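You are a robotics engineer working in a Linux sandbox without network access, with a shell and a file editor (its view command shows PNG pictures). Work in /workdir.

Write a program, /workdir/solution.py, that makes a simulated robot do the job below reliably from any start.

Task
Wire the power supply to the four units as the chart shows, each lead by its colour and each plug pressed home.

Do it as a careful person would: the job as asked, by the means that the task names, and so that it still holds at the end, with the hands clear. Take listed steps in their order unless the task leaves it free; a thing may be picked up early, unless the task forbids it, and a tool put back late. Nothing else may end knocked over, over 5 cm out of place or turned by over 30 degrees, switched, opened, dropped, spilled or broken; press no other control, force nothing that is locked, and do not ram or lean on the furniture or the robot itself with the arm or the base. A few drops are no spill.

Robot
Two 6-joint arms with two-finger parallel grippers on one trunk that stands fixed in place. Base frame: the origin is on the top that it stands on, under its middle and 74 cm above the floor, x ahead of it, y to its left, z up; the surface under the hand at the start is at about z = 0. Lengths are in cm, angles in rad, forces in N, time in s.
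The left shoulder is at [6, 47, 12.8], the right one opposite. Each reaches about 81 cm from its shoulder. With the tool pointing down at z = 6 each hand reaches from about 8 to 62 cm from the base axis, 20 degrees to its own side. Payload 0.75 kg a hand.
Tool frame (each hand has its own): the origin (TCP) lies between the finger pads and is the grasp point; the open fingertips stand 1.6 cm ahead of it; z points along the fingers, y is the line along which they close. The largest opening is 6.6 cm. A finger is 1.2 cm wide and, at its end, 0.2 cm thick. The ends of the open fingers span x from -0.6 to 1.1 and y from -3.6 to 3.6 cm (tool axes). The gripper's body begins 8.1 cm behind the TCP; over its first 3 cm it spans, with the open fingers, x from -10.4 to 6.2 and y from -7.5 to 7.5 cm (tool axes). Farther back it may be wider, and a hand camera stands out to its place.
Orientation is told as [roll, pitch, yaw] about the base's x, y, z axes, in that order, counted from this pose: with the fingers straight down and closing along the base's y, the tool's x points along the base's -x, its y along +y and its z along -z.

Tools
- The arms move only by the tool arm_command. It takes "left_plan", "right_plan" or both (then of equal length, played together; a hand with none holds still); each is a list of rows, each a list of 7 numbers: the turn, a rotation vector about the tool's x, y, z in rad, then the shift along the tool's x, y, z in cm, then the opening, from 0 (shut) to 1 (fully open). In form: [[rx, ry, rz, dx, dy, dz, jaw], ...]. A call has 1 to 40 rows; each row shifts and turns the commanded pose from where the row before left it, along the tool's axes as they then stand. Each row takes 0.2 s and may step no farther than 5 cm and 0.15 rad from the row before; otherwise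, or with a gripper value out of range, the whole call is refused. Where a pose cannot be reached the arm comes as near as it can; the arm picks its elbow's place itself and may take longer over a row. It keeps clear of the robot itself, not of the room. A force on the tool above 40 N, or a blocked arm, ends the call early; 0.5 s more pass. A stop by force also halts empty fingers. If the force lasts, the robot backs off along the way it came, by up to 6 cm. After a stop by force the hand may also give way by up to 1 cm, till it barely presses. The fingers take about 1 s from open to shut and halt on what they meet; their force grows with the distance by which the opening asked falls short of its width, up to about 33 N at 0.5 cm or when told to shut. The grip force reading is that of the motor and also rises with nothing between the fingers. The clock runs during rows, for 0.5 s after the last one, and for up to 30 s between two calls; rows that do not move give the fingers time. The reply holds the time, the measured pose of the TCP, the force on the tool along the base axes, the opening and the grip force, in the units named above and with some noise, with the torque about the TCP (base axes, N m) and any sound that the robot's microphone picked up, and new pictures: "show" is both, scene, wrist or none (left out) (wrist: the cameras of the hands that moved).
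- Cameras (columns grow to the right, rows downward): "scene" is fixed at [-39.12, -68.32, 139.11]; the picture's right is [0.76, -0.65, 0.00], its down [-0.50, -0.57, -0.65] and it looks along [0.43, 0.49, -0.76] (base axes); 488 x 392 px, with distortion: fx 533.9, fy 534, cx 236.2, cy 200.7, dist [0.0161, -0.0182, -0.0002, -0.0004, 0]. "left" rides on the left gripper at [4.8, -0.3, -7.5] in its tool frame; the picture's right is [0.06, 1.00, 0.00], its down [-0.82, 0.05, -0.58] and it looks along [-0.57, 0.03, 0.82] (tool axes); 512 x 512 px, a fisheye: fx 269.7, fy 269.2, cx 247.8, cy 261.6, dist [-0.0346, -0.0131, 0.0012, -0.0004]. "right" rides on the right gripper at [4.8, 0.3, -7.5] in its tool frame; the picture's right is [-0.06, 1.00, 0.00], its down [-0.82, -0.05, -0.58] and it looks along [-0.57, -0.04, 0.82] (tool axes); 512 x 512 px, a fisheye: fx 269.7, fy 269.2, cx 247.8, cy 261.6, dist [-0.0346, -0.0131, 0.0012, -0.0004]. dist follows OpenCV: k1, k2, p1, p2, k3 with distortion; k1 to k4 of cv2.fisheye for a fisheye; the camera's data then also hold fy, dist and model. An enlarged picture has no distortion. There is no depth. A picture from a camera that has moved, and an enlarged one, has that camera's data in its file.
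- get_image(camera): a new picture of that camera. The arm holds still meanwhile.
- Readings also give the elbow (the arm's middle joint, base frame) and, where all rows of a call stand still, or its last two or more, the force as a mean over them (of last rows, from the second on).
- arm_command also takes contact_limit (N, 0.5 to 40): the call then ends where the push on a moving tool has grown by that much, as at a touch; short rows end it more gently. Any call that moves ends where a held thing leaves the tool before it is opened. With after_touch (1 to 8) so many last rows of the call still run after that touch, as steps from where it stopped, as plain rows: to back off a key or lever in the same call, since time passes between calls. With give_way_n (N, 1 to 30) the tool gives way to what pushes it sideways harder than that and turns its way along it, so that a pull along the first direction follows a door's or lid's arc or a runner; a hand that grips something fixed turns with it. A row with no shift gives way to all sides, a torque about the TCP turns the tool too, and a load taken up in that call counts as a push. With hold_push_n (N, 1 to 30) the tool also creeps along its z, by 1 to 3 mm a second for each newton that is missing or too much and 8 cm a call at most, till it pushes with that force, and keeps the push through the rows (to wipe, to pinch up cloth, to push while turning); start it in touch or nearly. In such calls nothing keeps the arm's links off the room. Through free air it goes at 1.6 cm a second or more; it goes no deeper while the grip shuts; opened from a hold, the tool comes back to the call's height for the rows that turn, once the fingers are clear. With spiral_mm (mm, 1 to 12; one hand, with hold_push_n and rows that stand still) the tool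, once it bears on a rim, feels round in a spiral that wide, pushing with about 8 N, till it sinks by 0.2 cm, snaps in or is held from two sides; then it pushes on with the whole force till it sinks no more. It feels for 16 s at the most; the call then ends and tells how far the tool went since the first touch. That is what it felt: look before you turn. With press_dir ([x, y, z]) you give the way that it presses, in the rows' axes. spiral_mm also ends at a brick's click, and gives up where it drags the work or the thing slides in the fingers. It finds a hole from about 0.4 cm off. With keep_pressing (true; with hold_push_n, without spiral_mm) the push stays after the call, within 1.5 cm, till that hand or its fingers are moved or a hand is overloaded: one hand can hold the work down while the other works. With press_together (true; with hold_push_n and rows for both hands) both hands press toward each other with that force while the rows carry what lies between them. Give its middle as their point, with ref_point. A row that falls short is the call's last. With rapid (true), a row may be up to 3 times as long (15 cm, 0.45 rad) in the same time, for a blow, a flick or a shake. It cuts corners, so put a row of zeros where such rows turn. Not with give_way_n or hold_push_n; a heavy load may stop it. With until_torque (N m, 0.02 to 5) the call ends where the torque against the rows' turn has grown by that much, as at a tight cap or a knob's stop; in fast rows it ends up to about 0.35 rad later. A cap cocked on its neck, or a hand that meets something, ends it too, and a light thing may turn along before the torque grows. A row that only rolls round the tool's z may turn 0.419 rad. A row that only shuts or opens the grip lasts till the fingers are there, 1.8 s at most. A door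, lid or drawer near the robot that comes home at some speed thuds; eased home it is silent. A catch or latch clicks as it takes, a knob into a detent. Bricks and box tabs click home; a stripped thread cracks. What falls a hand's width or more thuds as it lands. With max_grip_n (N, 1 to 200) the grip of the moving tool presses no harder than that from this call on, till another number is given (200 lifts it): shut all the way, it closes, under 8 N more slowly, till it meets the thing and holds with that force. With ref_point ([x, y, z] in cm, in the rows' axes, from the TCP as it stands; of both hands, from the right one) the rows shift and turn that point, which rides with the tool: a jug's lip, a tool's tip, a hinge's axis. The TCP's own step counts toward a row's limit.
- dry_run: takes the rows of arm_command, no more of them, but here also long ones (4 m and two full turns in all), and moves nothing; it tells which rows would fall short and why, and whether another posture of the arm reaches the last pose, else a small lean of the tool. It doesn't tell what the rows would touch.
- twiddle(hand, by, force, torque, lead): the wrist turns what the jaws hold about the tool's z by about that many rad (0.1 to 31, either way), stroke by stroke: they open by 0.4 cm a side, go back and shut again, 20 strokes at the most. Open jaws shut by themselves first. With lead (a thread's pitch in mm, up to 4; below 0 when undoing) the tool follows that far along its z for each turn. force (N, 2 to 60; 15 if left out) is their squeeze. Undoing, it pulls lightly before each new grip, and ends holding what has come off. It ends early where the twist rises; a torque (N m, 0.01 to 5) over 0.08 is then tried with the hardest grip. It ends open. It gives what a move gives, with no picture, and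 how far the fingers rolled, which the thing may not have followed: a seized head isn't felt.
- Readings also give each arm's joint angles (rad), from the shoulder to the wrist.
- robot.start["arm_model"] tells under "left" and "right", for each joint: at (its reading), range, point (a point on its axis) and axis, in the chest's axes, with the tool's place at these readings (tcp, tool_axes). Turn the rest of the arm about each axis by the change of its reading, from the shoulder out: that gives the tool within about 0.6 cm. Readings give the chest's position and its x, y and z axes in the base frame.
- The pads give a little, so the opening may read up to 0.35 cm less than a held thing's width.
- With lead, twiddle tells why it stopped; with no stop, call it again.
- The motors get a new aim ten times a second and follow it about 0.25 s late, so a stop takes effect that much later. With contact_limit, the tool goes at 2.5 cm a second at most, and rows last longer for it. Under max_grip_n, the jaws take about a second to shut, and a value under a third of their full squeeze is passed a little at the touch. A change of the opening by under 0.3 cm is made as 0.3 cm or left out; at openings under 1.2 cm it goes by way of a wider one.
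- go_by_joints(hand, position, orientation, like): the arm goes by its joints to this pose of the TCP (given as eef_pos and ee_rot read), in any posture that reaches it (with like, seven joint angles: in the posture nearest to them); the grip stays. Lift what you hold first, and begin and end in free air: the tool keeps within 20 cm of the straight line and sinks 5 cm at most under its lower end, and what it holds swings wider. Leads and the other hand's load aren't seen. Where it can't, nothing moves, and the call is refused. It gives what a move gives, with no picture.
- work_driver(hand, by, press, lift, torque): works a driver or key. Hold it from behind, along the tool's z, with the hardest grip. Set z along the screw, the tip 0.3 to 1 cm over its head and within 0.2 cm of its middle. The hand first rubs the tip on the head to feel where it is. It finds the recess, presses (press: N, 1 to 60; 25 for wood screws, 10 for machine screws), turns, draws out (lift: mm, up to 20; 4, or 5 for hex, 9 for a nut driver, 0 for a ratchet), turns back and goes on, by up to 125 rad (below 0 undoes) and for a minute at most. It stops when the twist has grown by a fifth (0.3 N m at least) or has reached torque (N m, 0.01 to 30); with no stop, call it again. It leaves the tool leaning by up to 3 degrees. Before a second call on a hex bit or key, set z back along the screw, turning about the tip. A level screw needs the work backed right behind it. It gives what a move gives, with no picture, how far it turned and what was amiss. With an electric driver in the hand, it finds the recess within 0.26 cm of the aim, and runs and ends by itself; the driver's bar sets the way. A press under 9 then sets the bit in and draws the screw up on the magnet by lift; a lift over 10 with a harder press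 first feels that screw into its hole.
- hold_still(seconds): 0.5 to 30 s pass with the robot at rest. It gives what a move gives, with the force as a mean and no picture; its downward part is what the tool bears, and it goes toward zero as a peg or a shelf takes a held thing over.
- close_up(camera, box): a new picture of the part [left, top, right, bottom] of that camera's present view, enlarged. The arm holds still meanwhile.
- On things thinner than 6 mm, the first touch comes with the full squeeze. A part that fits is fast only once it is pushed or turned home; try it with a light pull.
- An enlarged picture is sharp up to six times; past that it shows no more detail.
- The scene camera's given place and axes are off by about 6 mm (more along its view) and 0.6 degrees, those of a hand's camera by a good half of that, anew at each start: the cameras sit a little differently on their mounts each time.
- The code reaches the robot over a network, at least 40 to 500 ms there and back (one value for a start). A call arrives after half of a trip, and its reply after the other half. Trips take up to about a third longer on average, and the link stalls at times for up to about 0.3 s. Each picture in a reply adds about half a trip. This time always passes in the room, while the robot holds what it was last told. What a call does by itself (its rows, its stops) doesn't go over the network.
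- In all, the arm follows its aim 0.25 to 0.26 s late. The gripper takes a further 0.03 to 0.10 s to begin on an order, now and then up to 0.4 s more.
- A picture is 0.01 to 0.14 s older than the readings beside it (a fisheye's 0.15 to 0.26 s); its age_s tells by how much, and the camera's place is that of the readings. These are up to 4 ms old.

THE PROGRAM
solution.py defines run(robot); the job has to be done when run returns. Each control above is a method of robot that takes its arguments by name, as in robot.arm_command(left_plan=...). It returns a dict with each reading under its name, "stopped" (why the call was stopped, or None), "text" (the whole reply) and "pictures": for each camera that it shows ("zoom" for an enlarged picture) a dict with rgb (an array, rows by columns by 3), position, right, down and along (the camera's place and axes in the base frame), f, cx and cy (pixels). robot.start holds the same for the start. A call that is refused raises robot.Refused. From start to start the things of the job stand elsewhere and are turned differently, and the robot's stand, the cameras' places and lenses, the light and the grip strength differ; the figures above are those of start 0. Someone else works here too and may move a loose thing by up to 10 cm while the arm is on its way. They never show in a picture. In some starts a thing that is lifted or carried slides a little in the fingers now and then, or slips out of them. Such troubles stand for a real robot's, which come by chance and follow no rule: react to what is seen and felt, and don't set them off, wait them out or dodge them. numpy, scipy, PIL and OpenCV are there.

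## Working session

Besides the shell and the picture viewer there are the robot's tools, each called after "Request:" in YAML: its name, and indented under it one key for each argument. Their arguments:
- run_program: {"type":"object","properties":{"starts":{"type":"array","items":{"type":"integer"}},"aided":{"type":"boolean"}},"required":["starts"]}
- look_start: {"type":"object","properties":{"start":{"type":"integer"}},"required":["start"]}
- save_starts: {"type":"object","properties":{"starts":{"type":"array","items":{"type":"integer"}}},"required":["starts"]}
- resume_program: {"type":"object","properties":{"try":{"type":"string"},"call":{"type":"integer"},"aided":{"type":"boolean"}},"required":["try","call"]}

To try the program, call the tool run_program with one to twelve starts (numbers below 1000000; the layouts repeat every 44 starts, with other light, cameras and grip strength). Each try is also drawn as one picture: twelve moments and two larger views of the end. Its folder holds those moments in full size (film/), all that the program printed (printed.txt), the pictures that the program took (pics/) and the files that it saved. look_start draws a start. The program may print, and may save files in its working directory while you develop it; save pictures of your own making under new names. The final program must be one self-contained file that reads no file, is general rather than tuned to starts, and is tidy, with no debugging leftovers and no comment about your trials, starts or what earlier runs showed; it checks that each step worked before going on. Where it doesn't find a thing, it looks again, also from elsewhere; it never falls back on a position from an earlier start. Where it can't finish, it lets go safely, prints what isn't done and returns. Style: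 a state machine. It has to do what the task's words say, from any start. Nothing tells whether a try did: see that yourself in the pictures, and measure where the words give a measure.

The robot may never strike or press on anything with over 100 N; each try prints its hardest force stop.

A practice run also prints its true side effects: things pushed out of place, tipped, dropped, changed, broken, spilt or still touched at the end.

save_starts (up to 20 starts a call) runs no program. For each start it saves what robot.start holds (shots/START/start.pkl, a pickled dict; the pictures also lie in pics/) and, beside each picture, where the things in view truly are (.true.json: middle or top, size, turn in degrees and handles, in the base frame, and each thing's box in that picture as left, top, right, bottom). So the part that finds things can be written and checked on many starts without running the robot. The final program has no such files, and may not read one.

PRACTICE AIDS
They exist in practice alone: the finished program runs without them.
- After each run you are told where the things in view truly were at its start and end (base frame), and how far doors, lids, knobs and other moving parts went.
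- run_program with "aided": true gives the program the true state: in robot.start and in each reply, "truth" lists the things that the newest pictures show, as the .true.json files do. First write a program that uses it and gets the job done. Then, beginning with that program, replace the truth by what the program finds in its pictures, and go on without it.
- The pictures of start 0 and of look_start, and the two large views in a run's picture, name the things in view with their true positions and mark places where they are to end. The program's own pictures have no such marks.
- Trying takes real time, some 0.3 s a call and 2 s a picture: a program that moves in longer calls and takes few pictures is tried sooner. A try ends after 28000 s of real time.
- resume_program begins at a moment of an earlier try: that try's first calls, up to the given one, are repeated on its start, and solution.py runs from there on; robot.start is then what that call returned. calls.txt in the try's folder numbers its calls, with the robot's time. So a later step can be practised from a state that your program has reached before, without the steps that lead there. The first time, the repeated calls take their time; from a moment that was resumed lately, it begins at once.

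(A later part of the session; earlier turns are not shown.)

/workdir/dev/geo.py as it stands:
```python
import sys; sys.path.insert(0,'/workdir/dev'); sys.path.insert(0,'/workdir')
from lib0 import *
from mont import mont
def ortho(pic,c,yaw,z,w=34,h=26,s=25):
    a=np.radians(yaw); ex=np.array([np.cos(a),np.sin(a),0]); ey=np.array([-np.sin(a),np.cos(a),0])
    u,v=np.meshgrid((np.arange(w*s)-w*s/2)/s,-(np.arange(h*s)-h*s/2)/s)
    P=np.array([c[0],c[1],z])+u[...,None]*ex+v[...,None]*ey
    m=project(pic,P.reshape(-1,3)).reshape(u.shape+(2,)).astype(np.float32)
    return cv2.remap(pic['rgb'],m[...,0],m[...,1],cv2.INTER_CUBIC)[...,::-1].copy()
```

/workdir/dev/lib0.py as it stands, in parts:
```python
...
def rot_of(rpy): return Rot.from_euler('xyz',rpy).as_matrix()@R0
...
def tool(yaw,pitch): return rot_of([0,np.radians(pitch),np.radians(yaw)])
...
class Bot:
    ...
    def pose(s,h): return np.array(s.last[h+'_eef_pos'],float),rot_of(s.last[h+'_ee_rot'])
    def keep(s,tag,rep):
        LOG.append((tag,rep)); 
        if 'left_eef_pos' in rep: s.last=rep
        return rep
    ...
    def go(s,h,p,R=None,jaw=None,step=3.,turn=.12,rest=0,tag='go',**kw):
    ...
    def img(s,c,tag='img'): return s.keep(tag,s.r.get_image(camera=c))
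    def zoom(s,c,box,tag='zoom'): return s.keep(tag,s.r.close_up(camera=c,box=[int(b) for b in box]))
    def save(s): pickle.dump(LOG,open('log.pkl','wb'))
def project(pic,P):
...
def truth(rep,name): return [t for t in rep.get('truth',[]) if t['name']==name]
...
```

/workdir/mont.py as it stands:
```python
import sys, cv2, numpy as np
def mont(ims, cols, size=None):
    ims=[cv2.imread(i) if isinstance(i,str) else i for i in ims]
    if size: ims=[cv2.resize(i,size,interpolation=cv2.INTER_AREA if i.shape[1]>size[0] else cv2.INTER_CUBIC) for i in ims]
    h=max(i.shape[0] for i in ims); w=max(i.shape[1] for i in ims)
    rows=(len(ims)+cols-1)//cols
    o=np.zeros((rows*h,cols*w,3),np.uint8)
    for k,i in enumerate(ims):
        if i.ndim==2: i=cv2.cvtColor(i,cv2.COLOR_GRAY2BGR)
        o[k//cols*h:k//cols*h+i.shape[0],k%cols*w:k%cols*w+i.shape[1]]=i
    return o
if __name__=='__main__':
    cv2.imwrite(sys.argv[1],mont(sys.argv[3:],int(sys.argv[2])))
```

```bash
cd /workdir/runs/005_start15; grep -v -E '^(right|chest|left_(joint|elb|mom|grip)|left joints)' printed.txt | sed -E "s/'size': [^]]*\], //g; s/'name': 'yellow plug', //g" | cut -c1-420 | head -32; cd pics; python3 /workdir/mont.py /workdir/tmp/a.png 4 $(ls *.png | tail -n 10)
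```

```text
go left t=31.9 to [29.82  1.86  8.98] err [-0.24 -0.06 -0.7 ] rot [ 0.901  0.109 -0.073] F [0.4, -9.5, -0.4] open 1.17 stop None
    [{'centre': [29.7, 0.8, 6.9], 'yaw': 98.0, 'tilt': 2, 'foot_top_z': [4.6, 9.3]}, {'centre': [33.9, 25.1, 2.1], 'yaw': -13.0, 'tilt': 45, 'foot_top_z': [-0.1, 4.2]}] [29.58  1.8   8.28]
go left t=34.4 to [29.82  1.86  6.98] err [-0.13 -0.1   1.24] rot [ 0.207 -0.229 -0.127] F [0.8, 1.1, -0.9] open 1.17 stop stopped in row 6 (left hand): the force on the tool changed by as much as was asked; the commanded pose now lies on the row's line, as far along as the tool got
    [{'centre': [29.8, 0.8, 6.9], 'yaw': 98.0, 'tilt': 1, 'foot_top_z': [4.5, 9.2]}, {'centre': [33.9, 25.1, 2.0], 'yaw': -13.0, 'tilt': 45, 'foot_top_z': [-0.1, 4.2]}] [29.69  1.76  8.22]
t: 42.6
left_eef_pos: [29.79, 1.76, 7.85]
left_ee_rot: [0.031, -0.944, -0.003]
left_contact_force: [-0.9, 3.7, -0.4]
left_mean force: [-2.93, 5.39, 10.15]
left_opening: 1.17
    [{'centre': [29.9, 0.8, 6.5], 'yaw': 99.0, 'tilt': 2, 'foot_top_z': [4.1, 8.9]}, {'centre': [33.9, 25.1, 2.0], 'yaw': -15.0, 'tilt': 44, 'foot_top_z': [-0.2, 4.2]}] [29.79  1.76  7.85]
t: 45.9
left_eef_pos: [30.14, 1.78, 7.6]
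left_ee_rot: [0.035, -0.981, -0.011]
left_contact_force: [-8.0, 13.4, 25.4]
left_mean force: [-7.5, 10.62, 19.86]
left_opening: 1.14
    [{'centre': [30.2, 0.8, 6.4], 'yaw': 94.0, 'tilt': 9, 'foot_top_z': [4.0, 8.8]}, {'centre': [33.9, 25.1, 2.0], 'yaw': -16.0, 'tilt': 43, 'foot_top_z': [-0.3, 4.2]}] [30.14  1.78  7.6 ]
t: 48.3
left_eef_pos: [30.07, 1.39, 6.52]
left_ee_rot: [-0.014, -0.971, 0.026]
left_contact_force: [-0.6, 1.9, 11.9]
left_mean force: [-1.59, 3.03, 13.18]
left_opening: 2.95
l
    [{'centre': [30.0, 0.8, 6.4], 'yaw': 97.0, 'tilt': 4, 'foot_top_z': [4.1, 8.8]}, {'centre': [34.0, 25.1, 1.9], 'yaw': -21.0, 'tilt': 43, 'foot_top_z': [-0.3, 4.2]}] [30.07  1.39  6.52]
go left t=50.7 to [24.292  1.338 10.471] err [ 0.158  0.442 -2.291] rot [2.134 1.263 0.244] F [0.8, -11.3, -4.8] open 2.95 stop None
[{'centre': [30.0, 0.8, 6.4], 'yaw': 97.0, 'tilt': 4, 'foot_top_z': [4.1, 8.8]}, {'centre': [34.0, 25.1, 1.9], 'yaw': -21.0, 'tilt': 43, 'foot_top_z': [-0.3, 4.2]}]
go left t=54.2 to [22 20 22] err [ 0.1  -0.08 -1.56] rot [2.001 1.666 0.257] F [0.6, -0.8, -5.9] open 6.6 stop None
[{'centre': [30.0, 0.8, 6.4], 'yaw': 97.0, 'tilt': 4, 'foot_top_z': [4.1, 8.8]}, {'centre': [34.0, 25.1, 1.9], 'yaw': -21.0, 'tilt': 43, 'foot_top_z': [-0.3, 4.2]}]
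```

View /workdir/tmp/a.png

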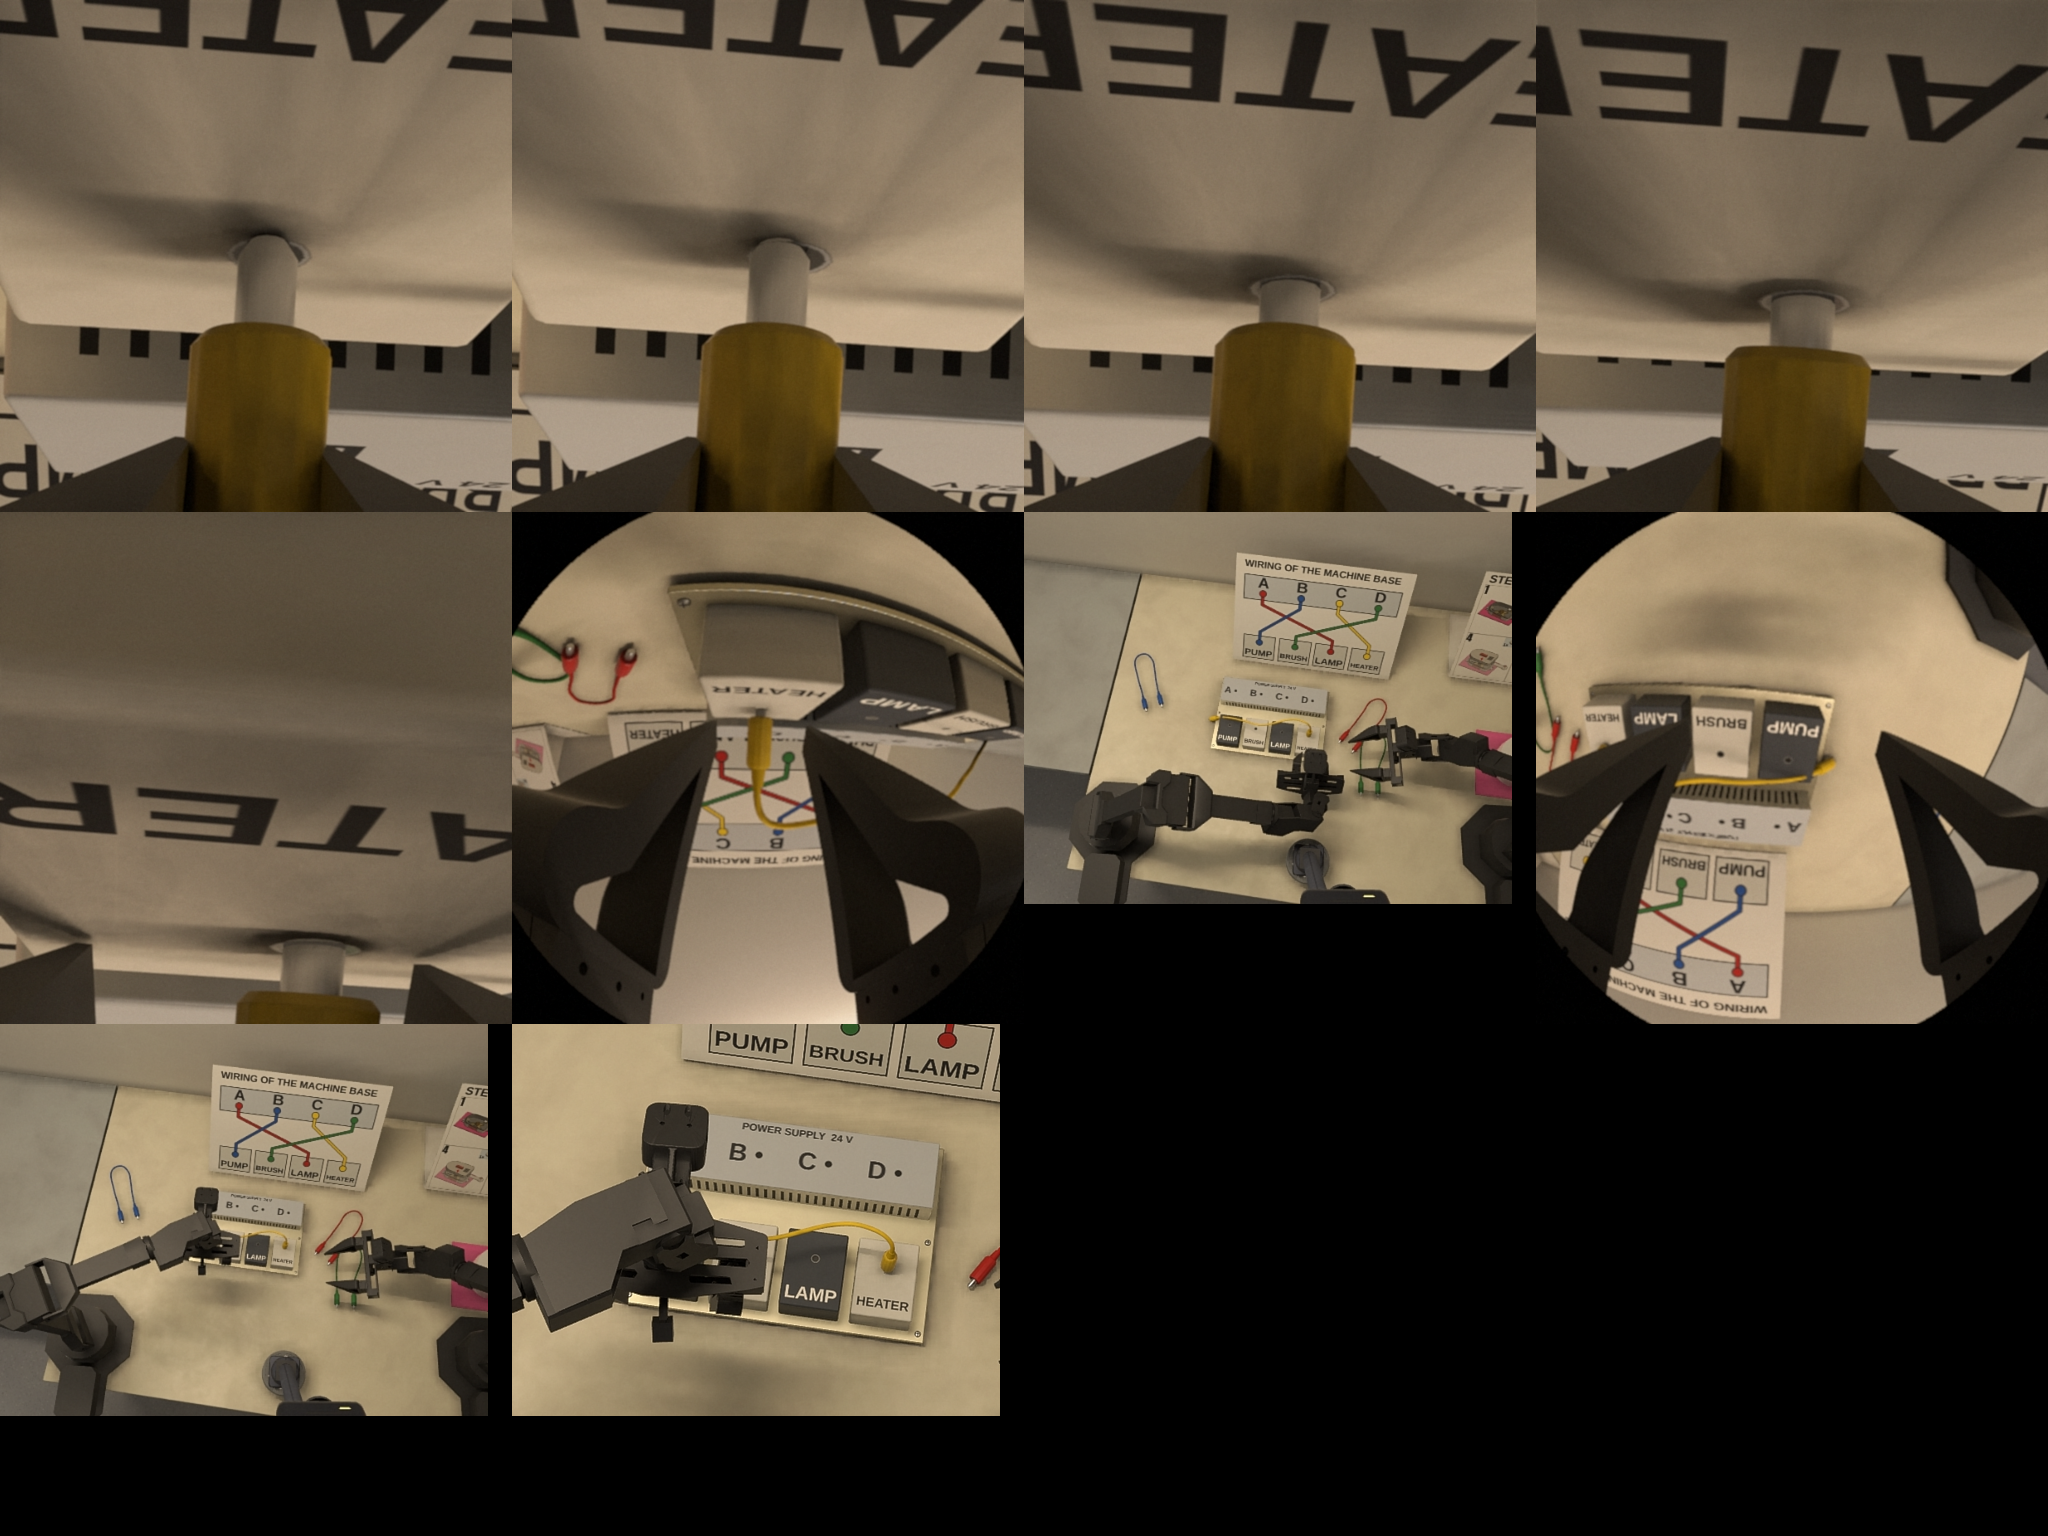

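```bash
cd /workdir/runs/005_start15; cat calls.txt | tr '\n' ';'; python3 - <<'E'
import pickle
L=pickle.load(open('log.pkl','rb'))
for t,r in L:
    if t=='sp': print([l for l in r['text'].split('\n') if not l.startswith(('left_','right_','chest'))], [k for k in r if not k.startswith(('left_','right_','chest'))], r['stopped'])
E
cd /workdir; cat > dev/e4.py <<'E'
def run(robot):
    b=Bot(robot); b.jaw['left']=0
    def look():
        r=b.zoom('left',[190,110,310,230]); t=max(truth(r,'yellow plug'),key=lambda t:t['centre'][2]); print('   ',t['centre'],t['tilt'], b.pose('left')[0],b.last['left_contact_force'],b.last['left_opening'],[l for l in b.last['text'].split('\n') if not l.startswith(('left','right_','chest'))])
    p,R=b.pose('left')
    for i in range(8):
        r=b.go('left',b.cmd['left'][0]+[0,0,-.3],R,rest=2); look()
    b.save()
E
cat dev/lib0.py dev/e4.py > solution.py
```

```text
1 4.1 s arm_command;2 6.3 s arm_command;3 8.1 s arm_command;4 9.8 s arm_command;5 11.9 s arm_command;6 14.5 s arm_command;7 15.1 s close_up;8 17.1 s arm_command;9 17.8 s close_up;10 22.1 s arm_command;11 22.8 s close_up;12 23.3 s close_up;13 26.7 s arm_command;14 28.5 s arm_command;15 29.2 s close_up;16 29.8 s close_up;17 30.3 s get_image;18 31.9 s arm_command;19 32.2 s close_up;20 34.4 s arm_command;21 34.7 s close_up;22 42.6 s arm_command;23 42.9 s close_up;24 45.9 s arm_command;25 46.3 s close_up;26 48.3 s arm_command;27 48.7 s close_up;28 50.7 s arm_command;29 54.2 s arm_command;30 54.9 s close_up;['t: 42.6', "left joints allow a turn about the tool's z of: [4.887, -1.047]", 'the left tool went since the first touch: [0.03, 0.04, -0.34]', 'stopped in row 3 (left hand): it sank and bears again, or is held from two sides; the commanded pose is now the measured one'] ['stopped',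 'text', 't', "left joints allow a turn about the tool's z of", 'the left tool went since the first touch', 'stopped in row 3 (left hand)', 'truth', 'pictures'] stopped in row 3 (left hand): it sank and bears again, or is held from two sides; the commanded pose is now the measured one
['t: 45.9', "left joints allow a turn about the tool's z of: [5.061, -1.047]"] ['stopped', 'text', 't', "left joints allow a turn about the tool's z of", 'truth', 'pictures'] None
['t: 48.3', "left joints allow a turn about the tool's z of: [5.061, -1.047]"] ['stopped', 'text', 't', "left joints allow a turn about the tool's z of", 'truth', 'pictures'] None
```

Request:
resume_program:
  try: "005_start15"
  call: 23
  aided: true

```text
start 15: the program ran to its end; ended at 59 s after 16 calls; force stops 0; side effects: rack yellow c is still touched; picture: runs/006_start15/film.png
truly, at the start (base frame, cm): red lead middle [37.4, -15.4, 0.3]; red plug middle [31.6, -8.4, 0.7], turned 53.0 degrees; red plug middle [29.0, -11.8, 0.7], turned 53.0 degrees; blue lead middle [46.5, 44.8, 0.3]; blue plug middle [37.4, 43.8, 0.7], turned 110.0 degrees; blue plug middle [38.8, 39.9, 0.7], turned 110.0 degrees; yellow lead middle [41.3, 29.2, 0.3]; yellow plug middle [32.9, 32.7, 0.7], turned 81.0 degrees; yellow plug middle [32.2, 28.6, 0.7], turned 81.0 degrees; green lead middle [27.4, -15.7, 0.3]; green plug middle [18.6, -12.8, 0.7], turned 90.0 degrees; green plug middle [18.6, -16.9, 0.7], turned 90.0 degrees; machine base middle [34.9, 10.4, 2.3], turned -95.0 degrees; wiring chart middle [59.6, 0.1, 13.3], turned -95.0 degrees; new temperature probe middle [29.7, -34.8, 2.8], turned -95.0 degrees; probe holder middle [29.7, -34.8, 1.2], turned -95.0 degrees
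truly, at the end (base frame, cm): red lead middle [37.4, -15.4, 0.3]; red plug middle [31.6, -8.4, 0.7], turned 53.0 degrees; red plug middle [29.0, -11.8, 0.7], turned 53.0 degrees; blue lead middle [46.5, 44.8, 0.3]; blue plug middle [37.4, 43.8, 0.7], turned 110.0 degrees; blue plug middle [38.8, 39.9, 0.7], turned 110.0 degrees; yellow lead middle [31.5, 11.7, 8.7]; yellow plug middle [30.0, 0.7, 6.5], turned 96.0 degrees; yellow plug middle [33.9, 25.1, 2.0], turned -15.0 degrees; green lead middle [27.4, -15.7, 0.3]; green plug middle [18.6, -12.8, 0.7], turned 90.0 degrees; green plug middle [18.6, -16.9, 0.7], turned 90.0 degrees; machine base middle [34.9, 10.4, 2.3], turned -95.0 degrees; wiring chart middle [59.6, 0.1, 13.3], turned -95.0 degrees
go left t=44.5 to [29.81  1.76  7.55] err [0.   0.   0.31] rot [ 0.    -0.     0.057] F [-0.6, -3.2, 2.2] open 1.17 stop None
    [29.9, 0.8, 6.5] 2 [29.81  1.76  7.86] [-0.6, -3.2, 2.2] 1.17 ['t: 44.5']
go left t=46.6 to [29.81  1.76  7.25] err [-0.01  0.    0.6 ] rot [-0.067 -0.114 -0.036] F [-1.3, -0.2, 4.8] open 1.17 stop None
    [29.9, 0.8, 6.5] 2 [29.8   1.76  7.85] [-1.3, -0.2, 4.8] 1.17 ['t: 46.6']
go left t=48.5 to [29.81  1.76  6.95] err [-0.02  0.    0.9 ] rot [-0.068 -0.229 -0.036] F [-4.7, 7.7, 8.5] open 1.17 stop None
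    [29.9, 0.8, 6.5] 2 [29.79  1.76  7.85] [-4.7, 7.7, 8.5] 1.17 ['t: 48.5']
go left t=50.6 to [29.81  1.76  6.65] err [-0.03 -0.02  1.19] rot [ 0.164 -0.517 -0.168] F [-4.6, 7.1, 13.5] open 1.17 stop None
    [29.9, 0.8, 6.5] 3 [29.78  1.74  7.84] [-4.6, 7.1, 13.5] 1.17 ['t: 50.6']
go left t=52.6 to [29.81  1.76  6.35] err [-0.02 -0.04  1.48] rot [ 0.325 -0.805 -0.336] F [-7.0, 8.9, 16.0] open 1.17 stop None
    [29.9, 0.8, 6.5] 3 [29.79  1.72  7.83] [-7.0, 8.9, 16.0] 1.17 ['t: 52.6']
go left t=54.6 to [29.81  1.76  6.05] err [ 0.   -0.05  1.76] rot [ 0.55  -1.039 -0.409] F [-7.2, 10.1, 17.9] open 1.17 stop None
    [29.9, 0.8, 6.5] 4 [29.81  1.71  7.81] [-7.2, 10.1, 17.9] 1.17 ['t: 54.6']
go left t=56.6 to [29.81  1.76  5.75] err [ 0.02 -0.06  2.05] rot [ 0.609 -1.327 -0.429] F [-7.7, 11.9, 21.4] open 1.17 stop None
    [29.9, 0.7, 6.5] 4 [29.83  1.7   7.8 ] [-7.7, 11.9, 21.4] 1.17 ['t: 56.6']
go left t=58.5 to [29.81  1.76  5.45] err [ 0.05 -0.06  2.33] rot [ 0.538 -1.498 -0.636] F [-9.5, 14.3, 24.3] open 1.19 stop None
    [30.0, 0.7, 6.5] 4 [29.86  1.7   7.78] [-9.5, 14.3, 24.3] 1.19 ['t: 58.5']
```

```bash
cd /workdir; cat > dev/e5.py <<'E'
def run(robot):
    b=Bot(robot); st=robot.start
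    base=(truth(st,'machine base') or [None])[0]
    c=np.array(base['centre'])*[1,1,0]
    b.keep('start',st)
    rng=np.random.default_rng(1)
    b.go('right',[25,-30,25],tool(0,0))
    def view(h,p,R,zoom=False,jaw=None):
        b.go(h,p,R,jaw=jaw,rest=1,show='wrist',tag='view_'+h)
        if zoom: b.zoom(h,[150,30,350,230],tag='zoom_'+h)
    for p,y,t,j in (((2,0,22),0,30,1),((0,0,16),0,15,1),((-4,5,12),0,0,1),((5,5,12),0,10,.5),((5,-5,12),0,0,.5),((-4,-6,12),-30,0,.2),((-4,-6,10),-20,-45,.2),((-4,3,9),0,-52,.2),((-4,10,9),10,-52,.2),
                  ((5,10,12),-10,-30,.2),((5,10,10),-80,-50,.2),((5,3,10),-90,-50,.2),((5,-3,10),-90,-50,.2),((5,-8,10),-80,-40,.2),((-4,-8,12),-90,0,.5),((5,0,12),-90,0,.5),((0,8,14),-140,0,1),((0,5,14),-90,20,1),((0,5,14),0,0,1),((0,5,14),70,0,1),((0,5,14),0,0,1)):
        view('left',c+p,tool(y,t),zoom=t<-40,jaw=j)
    b.go('left',[22,25,22],tool(0,0),jaw=.5)
    b.go('left',[25,12,17],tool(0,0))
    b.go('right',[25,-12,25],tool(90,-57),show='wrist',tag='side')
    b.zoom('right',[120,40,380,300],tag='side')
    b.go('left',[25,12,17],tool(-90,0)); b.img('right',tag='side'); b.zoom('right',[120,40,380,300],tag='side')
    b.go('left',[25,35,25],tool(0,0))
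    for p,y,t,j in (((-4,-10,20),45,10,1),((-4,-10,12),0,0,.5),((3,-10,12),90,-20,.5),((5,-10,10),80,-50,.2),((-4,-3,10),100,-50,.2),((-4,-10,10),20,-50,.2),((-4,-14,15),0,20,1)):
        view('right',c+p,tool(y,t),zoom=t<-40,jaw=j)
    b.save()
E
cat dev/lib0.py dev/e5.py > solution.py
```

```text
(no output)
```

Request:
run_program:
  starts: [15,10,12]
  aided: true

```text
start 15: the program ran to its end; ended at 95 s after 46 calls; force stops 0; side effects: none; picture: runs/007_start15/film.png
truly, at the start (base frame, cm): red lead middle [37.4, -15.4, 0.3]; red plug middle [31.6, -8.4, 0.7], turned 53.0 degrees; red plug middle [29.0, -11.8, 0.7], turned 53.0 degrees; blue lead middle [46.5, 44.8, 0.3]; blue plug middle [37.4, 43.8, 0.7], turned 110.0 degrees; blue plug middle [38.8, 39.9, 0.7], turned 110.0 degrees; yellow lead middle [41.3, 29.2, 0.3]; yellow plug middle [32.9, 32.7, 0.7], turned 81.0 degrees; yellow plug middle [32.2, 28.6, 0.7], turned 81.0 degrees; green lead middle [27.4, -15.7, 0.3]; green plug middle [18.6, -12.8, 0.7], turned 90.0 degrees; green plug middle [18.6, -16.9, 0.7], turned 90.0 degrees; machine base middle [34.9, 10.4, 2.3], turned -95.0 degrees; wiring chart middle [59.6, 0.1, 13.3], turned -95.0 degrees; new temperature probe middle [29.7, -34.8, 2.8], turned -95.0 degrees; probe holder middle [29.7, -34.8, 1.2], turned -95.0 degrees
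truly, at the end (base frame, cm): red lead middle [37.4, -15.4, 0.3]; red plug middle [31.6, -8.4, 0.7], turned 53.0 degrees; red plug middle [29.0, -11.8, 0.7], turned 53.0 degrees; blue lead middle [46.5, 44.8, 0.3]; blue plug middle [37.4, 43.8, 0.7], turned 110.0 degrees; blue plug middle [38.8, 39.9, 0.7], turned 110.0 degrees; yellow lead middle [41.3, 29.2, 0.3]; yellow plug middle [32.9, 32.7, 0.7], turned 81.0 degrees; yellow plug middle [32.2, 28.6, 0.7], turned 81.0 degrees; green lead middle [27.4, -15.7, 0.3]; green plug middle [18.6, -12.8, 0.7], turned 90.0 degrees; green plug middle [18.6, -16.9, 0.7], turned 90.0 degrees; machine base middle [34.9, 10.4, 2.3], turned -95.0 degrees; wiring chart middle [59.6, 0.1, 13.3], turned -95.0 degrees; new temperature probe middle [29.7, -34.8, 2.8], turned -95.0 degrees; probe holder middle [29.7, -34.8, 1.2], turned -95.0 degrees
 [-8.1, 7.5, 1.2] open 1.3 stop None
view_left left t=38.3 to [30.9  2.4 12. ] err [0.27 2.37 0.33] rot [ 0.167 -3.209 -0.188] F [-6.5, 12.7, -3.4] open 3.3 stop None
view_left left t=40.5 to [39.9 10.4 12. ] err [ 0.12  2.   -0.26] rot [ 0.978 -2.405  0.197] F [4.4, -3.7, -3.8] open 3.3 stop None
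view_left left t=43.3 to [34.9 18.4 14. ] err [ 0.42  2.07 -0.19] rot [ 0.87  -2.559 -0.224] F [9.9, -8.7, 0.7] open 6.6 stop None
view_left left t=46.1 to [34.9 15.4 14. ] err [0.26 2.49 0.18] rot [ 0.319 -3.224  0.122] F [-7.7, 10.3, -2.6] open 6.6 stop None
view_left left t=50.2 to [34.9 15.4 14. ] err [ 0.34  2.11 -0.15] rot [ 1.082 -2.581 -0.262] F [10.6, -10.2, 0.3] open 6.6 stop None
view_left left t=53.6 to [34.9 15.4 14. ] err [ 0.17  2.33 -0.27] rot [ 0.868 -2.455 -0.357] F [-2.1, 1.7, -4.6] open 6.6 stop None
view_left left t=57.1 to [34.9 15.4 14. ] err [ 0.25  2.31 -0.22] rot [ 0.814 -2.689  0.534] F [5.2, -4.8, -0.2] open 6.6 stop None
go left t=59.3 to [22 25 22] err [ 0.02  2.   -0.46] rot [-0.115 -3.209 -0.003] F [4.2, -6.0, 3.0] open 3.3 stop None
go left t=61.2 to [25 12 17] err [-0.08  2.43 -0.28] rot [ 0.516 -2.979  0.013] F [-3.2, 8.0, -2.4] open 3.3 stop None
side right t=65.3 to [ 25 -12  25] err [-0.34 -0.35  0.14] rot [ 0.412 -0.433 -0.262] F [-5.6, -2.8, 0.1] open 6.6 stop None
go left t=69.6 to [25 12 17] err [ 0.08  2.36 -0.35] rot [ 0.522 -3.379  0.202] F [-1.6, 3.3, -0.7] open 3.3 stop None
go left t=74.4 to [25 35 25] err [-0.18  2.07 -0.23] rot [-0.003 -3.38  -0.115] F [5.8, -2.9, 4.3] open 3.3 stop None
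view_right right t=77.8 to [30.9  0.4 20. ] err [-0.28 -1.04  0.69] rot [ 5.649 -2.476  3.615] F [-1.1, -3.0, 0.9] open 6.6 stop None
view_right right t=80.4 to [30.9  0.4 12. ] err [-0.09 -0.29 -0.51] rot [ 4.233 -1.59   3.556] F [12.3, 20.7, 2.6] open 3.3 stop None
view_right right t=84.5 to [37.9  0.4 12. ] err [-0.41  0.12  0.8 ] rot [ 5.297 -2.295  3.155] F [-10.7, -12.0, -3.6] open 3.3 stop None
view_right right t=86.7 to [39.9  0.4 10. ] err [-0.29  0.76  0.28] rot [ 4.935 -1.783  4.094] F [8.5, 7.8, -2.4] open 1.3 stop None
view_right right t=89.2 to [30.9  7.4 10. ] err [-0.5  -0.21  1.25] rot [ 5.269 -2.587  3.216] F [-9.1, -11.8, 0.5] open 1.3 stop None
view_right right t=92.2 to [30.9  0.4 10. ] err [-0.06  3.55  0.11] rot [ 3.685 -3.272 44.127] F [6.1, 10.3, -7.0] open 1.3 stop None
view_right right t=94.5 to [30.9 -3.6 15. ] err [-0.17  7.54 -4.87] rot [ 41.968 -66.202  54.497] F [4.8, 11.2, -7.6] open 6.6 stop None

start 10: the program ran to its end; ended at 77 s after 46 calls; force stops 0; side effects: none; picture: runs/007_start10/film.png
truly, at the start (base frame, cm): red lead middle [23.8, -0.8, 0.3]; red plug middle [14.8, 1.7, 0.7], turned 110.0 degrees; red plug middle [16.2, -2.3, 0.7], turned 110.0 degrees; blue lead middle [25.4, 39.8, 0.3]; blue plug middle [16.4, 38.2, 0.7], turned 113.0 degrees; blue plug middle [18.0, 34.4, 0.7], turned 113.0 degrees; yellow lead middle [38.6, 38.2, 0.3]; yellow plug middle [29.9, 35.7, 0.7], turned 120.0 degrees; yellow plug middle [32.0, 32.0, 0.7], turned 120.0 degrees; green lead middle [31.1, -16.8, 0.3]; green plug middle [24.7, -10.3, 0.7], turned 58.0 degrees; green plug middle [22.4, -13.8, 0.7], turned 58.0 degrees; machine base middle [33.9, 13.8, 2.3], turned -90.0 degrees; wiring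 chart middle [58.4, 11.7, 13.3], turned -86.0 degrees; new temperature probe middle [32.1, -31.7, 2.8], turned -90.0 degrees; probe holder middle [32.1, -31.7, 1.2], turned -90.0 degrees
truly, at the end (base frame, cm): red lead middle [23.8, -0.8, 0.3]; red plug middle [14.8, 1.7, 0.7], turned 110.0 degrees; red plug middle [16.2, -2.3, 0.7], turned 110.0 degrees; blue lead middle [25.4, 39.8, 0.3]; blue plug middle [16.4, 38.2, 0.7], turned 113.0 degrees; blue plug middle [18.0, 34.4, 0.7], turned 113.0 degrees; yellow lead middle [38.6, 38.2, 0.3]; yellow plug middle [29.9, 35.7, 0.7], turned 120.0 degrees; yellow plug middle [32.0, 32.0, 0.7], turned 120.0 degrees; green lead middle [31.1, -16.8, 0.3]; green plug middle [24.7, -10.3, 0.7], turned 58.0 degrees; green plug middle [22.4, -13.8, 0.7], turned 58.0 degrees; machine base middle [33.9, 13.8, 2.3], turned -90.0 degrees; wiring chart middle [58.4, 11.7, 13.3], turned -86.0 degrees
6.8, 8.3, 1.2] open 1.29 stop None
view_left left t=29.6 to [29.9  5.8 12. ] err [-0.06  0.14  0.01] rot [ 0.286 -0.115 -0.127] F [-7.0, 12.9, -3.1] open 3.3 stop None
view_left left t=31.4 to [38.9 13.8 12. ] err [ 0.08  0.06 -0.75] rot [0.916 0.575 0.222] F [9.2, -9.3, 0.9] open 3.3 stop None
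view_left left t=33.9 to [33.9 21.8 14. ] err [ 0.07 -0.03 -0.3 ] rot [0.321 0.419 0.083] F [10.0, -8.7, 1.5] open 6.6 stop None
view_left left t=36.3 to [33.9 18.8 14. ] err [-0.07  0.17  0.08] rot [-0.004  0.    -0.184] F [-6.5, 8.7, -1.8] open 6.6 stop None
view_left left t=39.9 to [33.9 18.8 14. ] err [ 0.11 -0.12 -0.46] rot [ 0.631  0.629 -0.175] F [9.0, -8.5, -0.4] open 6.6 stop None
view_left left t=43.0 to [33.9 18.8 14. ] err [ 0.05 -0.1  -0.42] rot [ 0.466  0.439 -0.27 ] F [10.0, -9.8, 1.5] open 6.6 stop None
view_left left t=46.0 to [33.9 18.8 14. ] err [-0.03  0.03 -0.43] rot [ 0.688  0.63  -0.118] F [5.3, -5.6, -1.5] open 6.6 stop None
go left t=47.8 to [22 25 22] err [ 0.19 -0.22  0.  ] rot [-0.115 -0.114 -0.229] F [6.0, -7.8, 4.3] open 3.3 stop None
go left t=49.4 to [25 12 17] err [-0.15  0.33 -0.08] rot [ 0.516  0.114 -0.23 ] F [-5.1, 9.5, -2.8] open 3.3 stop None
side right t=53.2 to [ 25 -12  25] err [-0.18 -0.24  0.2 ] rot [ 0.297 -0.372 -0.165] F [-3.6, -1.9, -0.2] open 6.6 stop None
go left t=56.9 to [25 12 17] err [ 0.03  0.01 -0.07] rot [ 0.115 -0.172  0.217] F [-1.5, 1.8, -1.2] open 3.3 stop None
go left t=60.6 to [25 35 25] err [ 0.21 -0.14  0.05] rot [-0.115 -0.114 -0.516] F [6.4, -4.9, 4.4] open 3.3 stop None
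view_right right t=63.4 to [29.9  3.8 20. ] err [-0.56 -2.35  1.12] rot [ 9.642 -3.977  5.781] F [-4.4, -6.8, -1.9] open 6.6 stop None
view_right right t=65.6 to [29.9  3.8 12. ] err [-0.18 -1.09 -0.18] rot [ 7.715 -3.144  5.435] F [10.7, 20.8, 2.7] open 3.3 stop None
view_right right t=69.2 to [36.9  3.8 12. ] err [-0.48 -0.51  1.51] rot [ 8.751 -3.873  5.613] F [-10.4, -13.1, -2.8] open 3.3 stop None
view_right right t=71.1 to [38.9  3.8 10. ] err [-0.41  0.31  1.02] rot [ 8.75  -3.304  6.087] F [8.0, 8.7, -1.2] open 1.29 stop None
view_right right t=72.8 to [29.9 10.8 10. ] err [-0.98 -1.06  2.03] rot [ 8.945 -3.664  5.318] F [-9.6, -11.7, 0.6] open 1.29 stop None
view_right right t=75.2 to [29.9  3.8 10. ] err [-0.09  2.67  0.44] rot [ 6.1   -6.257 46.437] F [5.0, 13.3, -3.8] open 1.29 stop None
view_right right t=76.9 to [29.9 -0.2 15. ] err [ 0.06  5.92 -4.62] rot [ 40.49  -63.902  56.042] F [1.0, 0.5, -7.8] open 6.6 stop None

start 12: the program ran to its end; ended at 78 s after 46 calls; force stops 0; side effects: none; picture: runs/007_start12/film.png
truly, at the start (base frame, cm): red lead middle [22.5, -4.2, 0.3]; red plug middle [14.5, 0.2, 0.7], turned 74.0 degrees; red plug middle [13.3, -3.9, 0.7], turned 74.0 degrees; blue lead middle [44.1, 44.2, 0.3]; blue plug middle [35.7, 47.8, 0.7], turned 80.0 degrees; blue plug middle [35.0, 43.7, 0.7], turned 80.0 degrees; yellow lead middle [31.4, 37.9, 0.3]; yellow plug middle [22.3, 37.9, 0.7], turned 103.0 degrees; yellow plug middle [23.2, 33.9, 0.7], turned 103.0 degrees; green lead middle [39.4, -16.0, 0.3]; green plug middle [32.8, -14.4, 0.7], turned 78.0 degrees; green plug middle [31.9, -18.5, 0.7], turned 78.0 degrees; machine base middle [30.0, 14.6, 2.3], turned -90.0 degrees; wiring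 chart middle [52.6, 4.1, 13.3], turned -92.0 degrees; new temperature probe middle [28.3, -30.9, 2.8], turned -90.0 degrees; probe holder middle [28.3, -30.9, 1.2], turned -90.0 degrees
truly, at the end (base frame, cm): red lead middle [22.5, -4.2, 0.3]; red plug middle [14.5, 0.2, 0.7], turned 74.0 degrees; red plug middle [13.3, -3.9, 0.7], turned 74.0 degrees; blue lead middle [44.1, 44.2, 0.3]; blue plug middle [35.7, 47.8, 0.7], turned 80.0 degrees; blue plug middle [35.0, 43.7, 0.7], turned 80.0 degrees; yellow lead middle [31.4, 37.9, 0.3]; yellow plug middle [22.3, 37.9, 0.7], turned 103.0 degrees; yellow plug middle [23.2, 33.9, 0.7], turned 103.0 degrees; green lead middle [39.4, -16.0, 0.3]; green plug middle [32.8, -14.4, 0.7], turned 78.0 degrees; green plug middle [31.9, -18.5, 0.7], turned 78.0 degrees; machine base middle [30.0, 14.6, 2.3], turned -90.0 degrees; wiring chart middle [52.6, 4.1, 13.3], turned -92.0 degrees; new temperature probe middle [28.3, -30.9, 2.8], turned -90.0 degrees; probe holder middle [28.3, -30.9, 1.2], turned -90.0 degrees
 -0.141] F [-7.0, 7.4, 0.6] open 1.3 stop None
view_left left t=30.8 to [26.   6.6 12. ] err [ 0.02  0.32 -0.09] rot [ 0.287 -0.687  0.101] F [-5.4, 11.3, -2.8] open 3.3 stop None
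view_left left t=32.7 to [35.  14.6 12. ] err [ 0.23  0.03 -0.87] rot [1.317 0.289 0.221] F [10.4, -11.4, 0.4] open 3.3 stop None
view_left left t=35.1 to [30.  22.6 14. ] err [ 0.19 -0.02 -0.28] rot [ 0.639 -0.137  0.028] F [4.3, -4.4, -1.2] open 6.6 stop None
view_left left t=37.6 to [30.  19.6 14. ] err [0.11 0.24 0.01] rot [ 0.397 -0.215 -0.034] F [-7.3, 9.0, -2.3] open 6.6 stop None
view_left left t=41.2 to [30.  19.6 14. ] err [ 0.17  0.02 -0.42] rot [ 0.974 -0.001 -0.115] F [6.2, -7.3, -0.1] open 6.6 stop None
view_left left t=44.4 to [30.  19.6 14. ] err [ 0.17  0.07 -0.37] rot [ 0.852 -0.008 -0.326] F [1.1, -2.2, -2.4] open 6.6 stop None
view_left left t=47.4 to [30.  19.6 14. ] err [ 0.12  0.12 -0.37] rot [0.974 0.117 0.285] F [5.1, -4.9, -1.3] open 6.6 stop None
go left t=49.1 to [22 25 22] err [ 0.21 -0.07 -0.07] rot [ 0.172 -0.401  0.172] F [5.5, -6.3, 2.9] open 3.3 stop None
go left t=50.7 to [25 12 17] err [-0.14  0.46  0.01] rot [ 0.973 -0.289 -0.284] F [-3.8, 7.9, -1.9] open 3.3 stop None
side right t=54.5 to [ 25 -12  25] err [-0.31 -0.49  0.27] rot [ 0.47  -0.494 -0.301] F [-4.4, -2.4, -0.9] open 6.6 stop None
go left t=58.1 to [25 12 17] err [ 0.    0.18 -0.14] rot [ 0.573 -0.401 -0.071] F [-0.7, 1.0, 0.7] open 3.3 stop None
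go left t=61.8 to [25 35 25] err [ 0.08 -0.2   0.01] rot [ 0.17  -0.516 -0.515] F [6.3, -4.7, 3.2] open 3.3 stop None
view_right right t=64.6 to [26.   4.6 20. ] err [-0.09 -2.18  0.95] rot [ 8.081 -3.428  4.997] F [-5.0, -10.6, -4.1] open 6.6 stop None
view_right right t=66.9 to [26.   4.6 12. ] err [ 0.35 -1.02 -0.45] rot [ 6.592 -2.833  4.695] F [9.0, 19.7, 1.7] open 3.3 stop None
view_right right t=70.5 to [33.   4.6 12. ] err [ 0.09 -0.58  0.91] rot [ 7.402 -3.167  4.8  ] F [-7.1, -9.0, -2.8] open 3.3 stop None
view_right right t=72.4 to [35.   4.6 10. ] err [0.11 0.08 0.69] rot [ 7.279 -2.715  5.244] F [7.2, 8.6, -2.4] open 1.3 stop None
view_right right t=74.2 to [26.  11.6 10. ] err [-0.41 -0.89  1.82] rot [ 7.92  -3.328  4.54 ] F [-6.7, -11.0, 0.6] open 1.3 stop None
view_right right t=76.2 to [26.   4.6 10. ] err [0.21 3.44 0.38] rot [ 4.641 -5.926 52.315] F [3.9, 11.5, -7.1] open 1.3 stop None
view_right right t=77.7 to [26.   0.6 15. ] err [ 0.21  7.32 -4.65] rot [ 47.272 -66.49   60.206] F [3.7, 9.5, -7.9] open 6.55 stop None
```

```bash
cd /workdir; python3 - <<'E'
import pickle,sys
sys.path.insert(0,'dev')
from geo import *
L=pickle.load(open('runs/007_start10/log.pkl','rb'))
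seen=set()
for t,r in L:
    for l in r['text'].split('\n'):
        if not l.startswith(('left_','right_','chest','t:','left joints','right joints')) and 'times;' not in l: print(t,'|',l[:400], r['stopped'])
ims=[]
for t,r in L:
    if t=='side' and 'right' in r['pictures']: rr=r
    if t=='side' and 'zoom' in r['pictures']:
        pic=r['pictures']['zoom']; p=np.array(rr['left_eef_pos']); R=rot_of(rr['left_ee_rot'])
        ax=0 if len(ims)==0 else 1
        s=30; u,v=np.meshgrid((np.arange(26*s)-13*s)/s,(np.arange(27*s)-23*s)/s)
        P=p+u[...,None]*R[:,ax]+v[...,None]*R[:,2]
        m=project(pic,P.reshape(-1,3)).reshape(u.shape+(2,)).astype(np.float32)
        im=cv2.remap(pic['rgb'],m[...,0],m[...,1],cv2.INTER_CUBIC)[...,::-1].copy()
        im=(255*(im/255.)**.6).astype(np.uint8)
        for k in range(-12,13,2): cv2.line(im,((k+13)*s,0),((k+13)*s,900),(0,0,255) if k==0 else (160,160,90),1); cv2.putText(im,str(k),((k+13)*s,12),0,.4,(0,0,255))
        for k in range(-22,4,2): cv2.line(im,(0,(k+23)*s),(900,(k+23)*s),(0,0,255) if k==0 else (160,160,90),1); cv2.putText(im,str(k),(0,(k+23)*s),0,.4,(0,0,255))
        ims.append(im)
cv2.imwrite('tmp/a.png',mont(ims,2))
E
```

```text
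side | taken None
view_right | right hand out of reach, approached as far as the arm can: row 11 (row 11: the arm is stretched; short by 1.0 cm and 0.087 rad) None
view_right | right hand out of reach, approached as far as the arm can: row 7 (row 7: joint 4, 6 at its end (1 is at the shoulder); short by 0.5 cm and 0.122 rad) None
view_right | right hand out of reach, approached as far as the arm can: row 2 (row 2: joint 4, 6 at its end (1 is at the shoulder); short by 0.6 cm and 0.122 rad) NoneTraceback (most recent call last):
  File "<stdin>", line 13, in <module>
KeyError: 'left_eef_pos'
```

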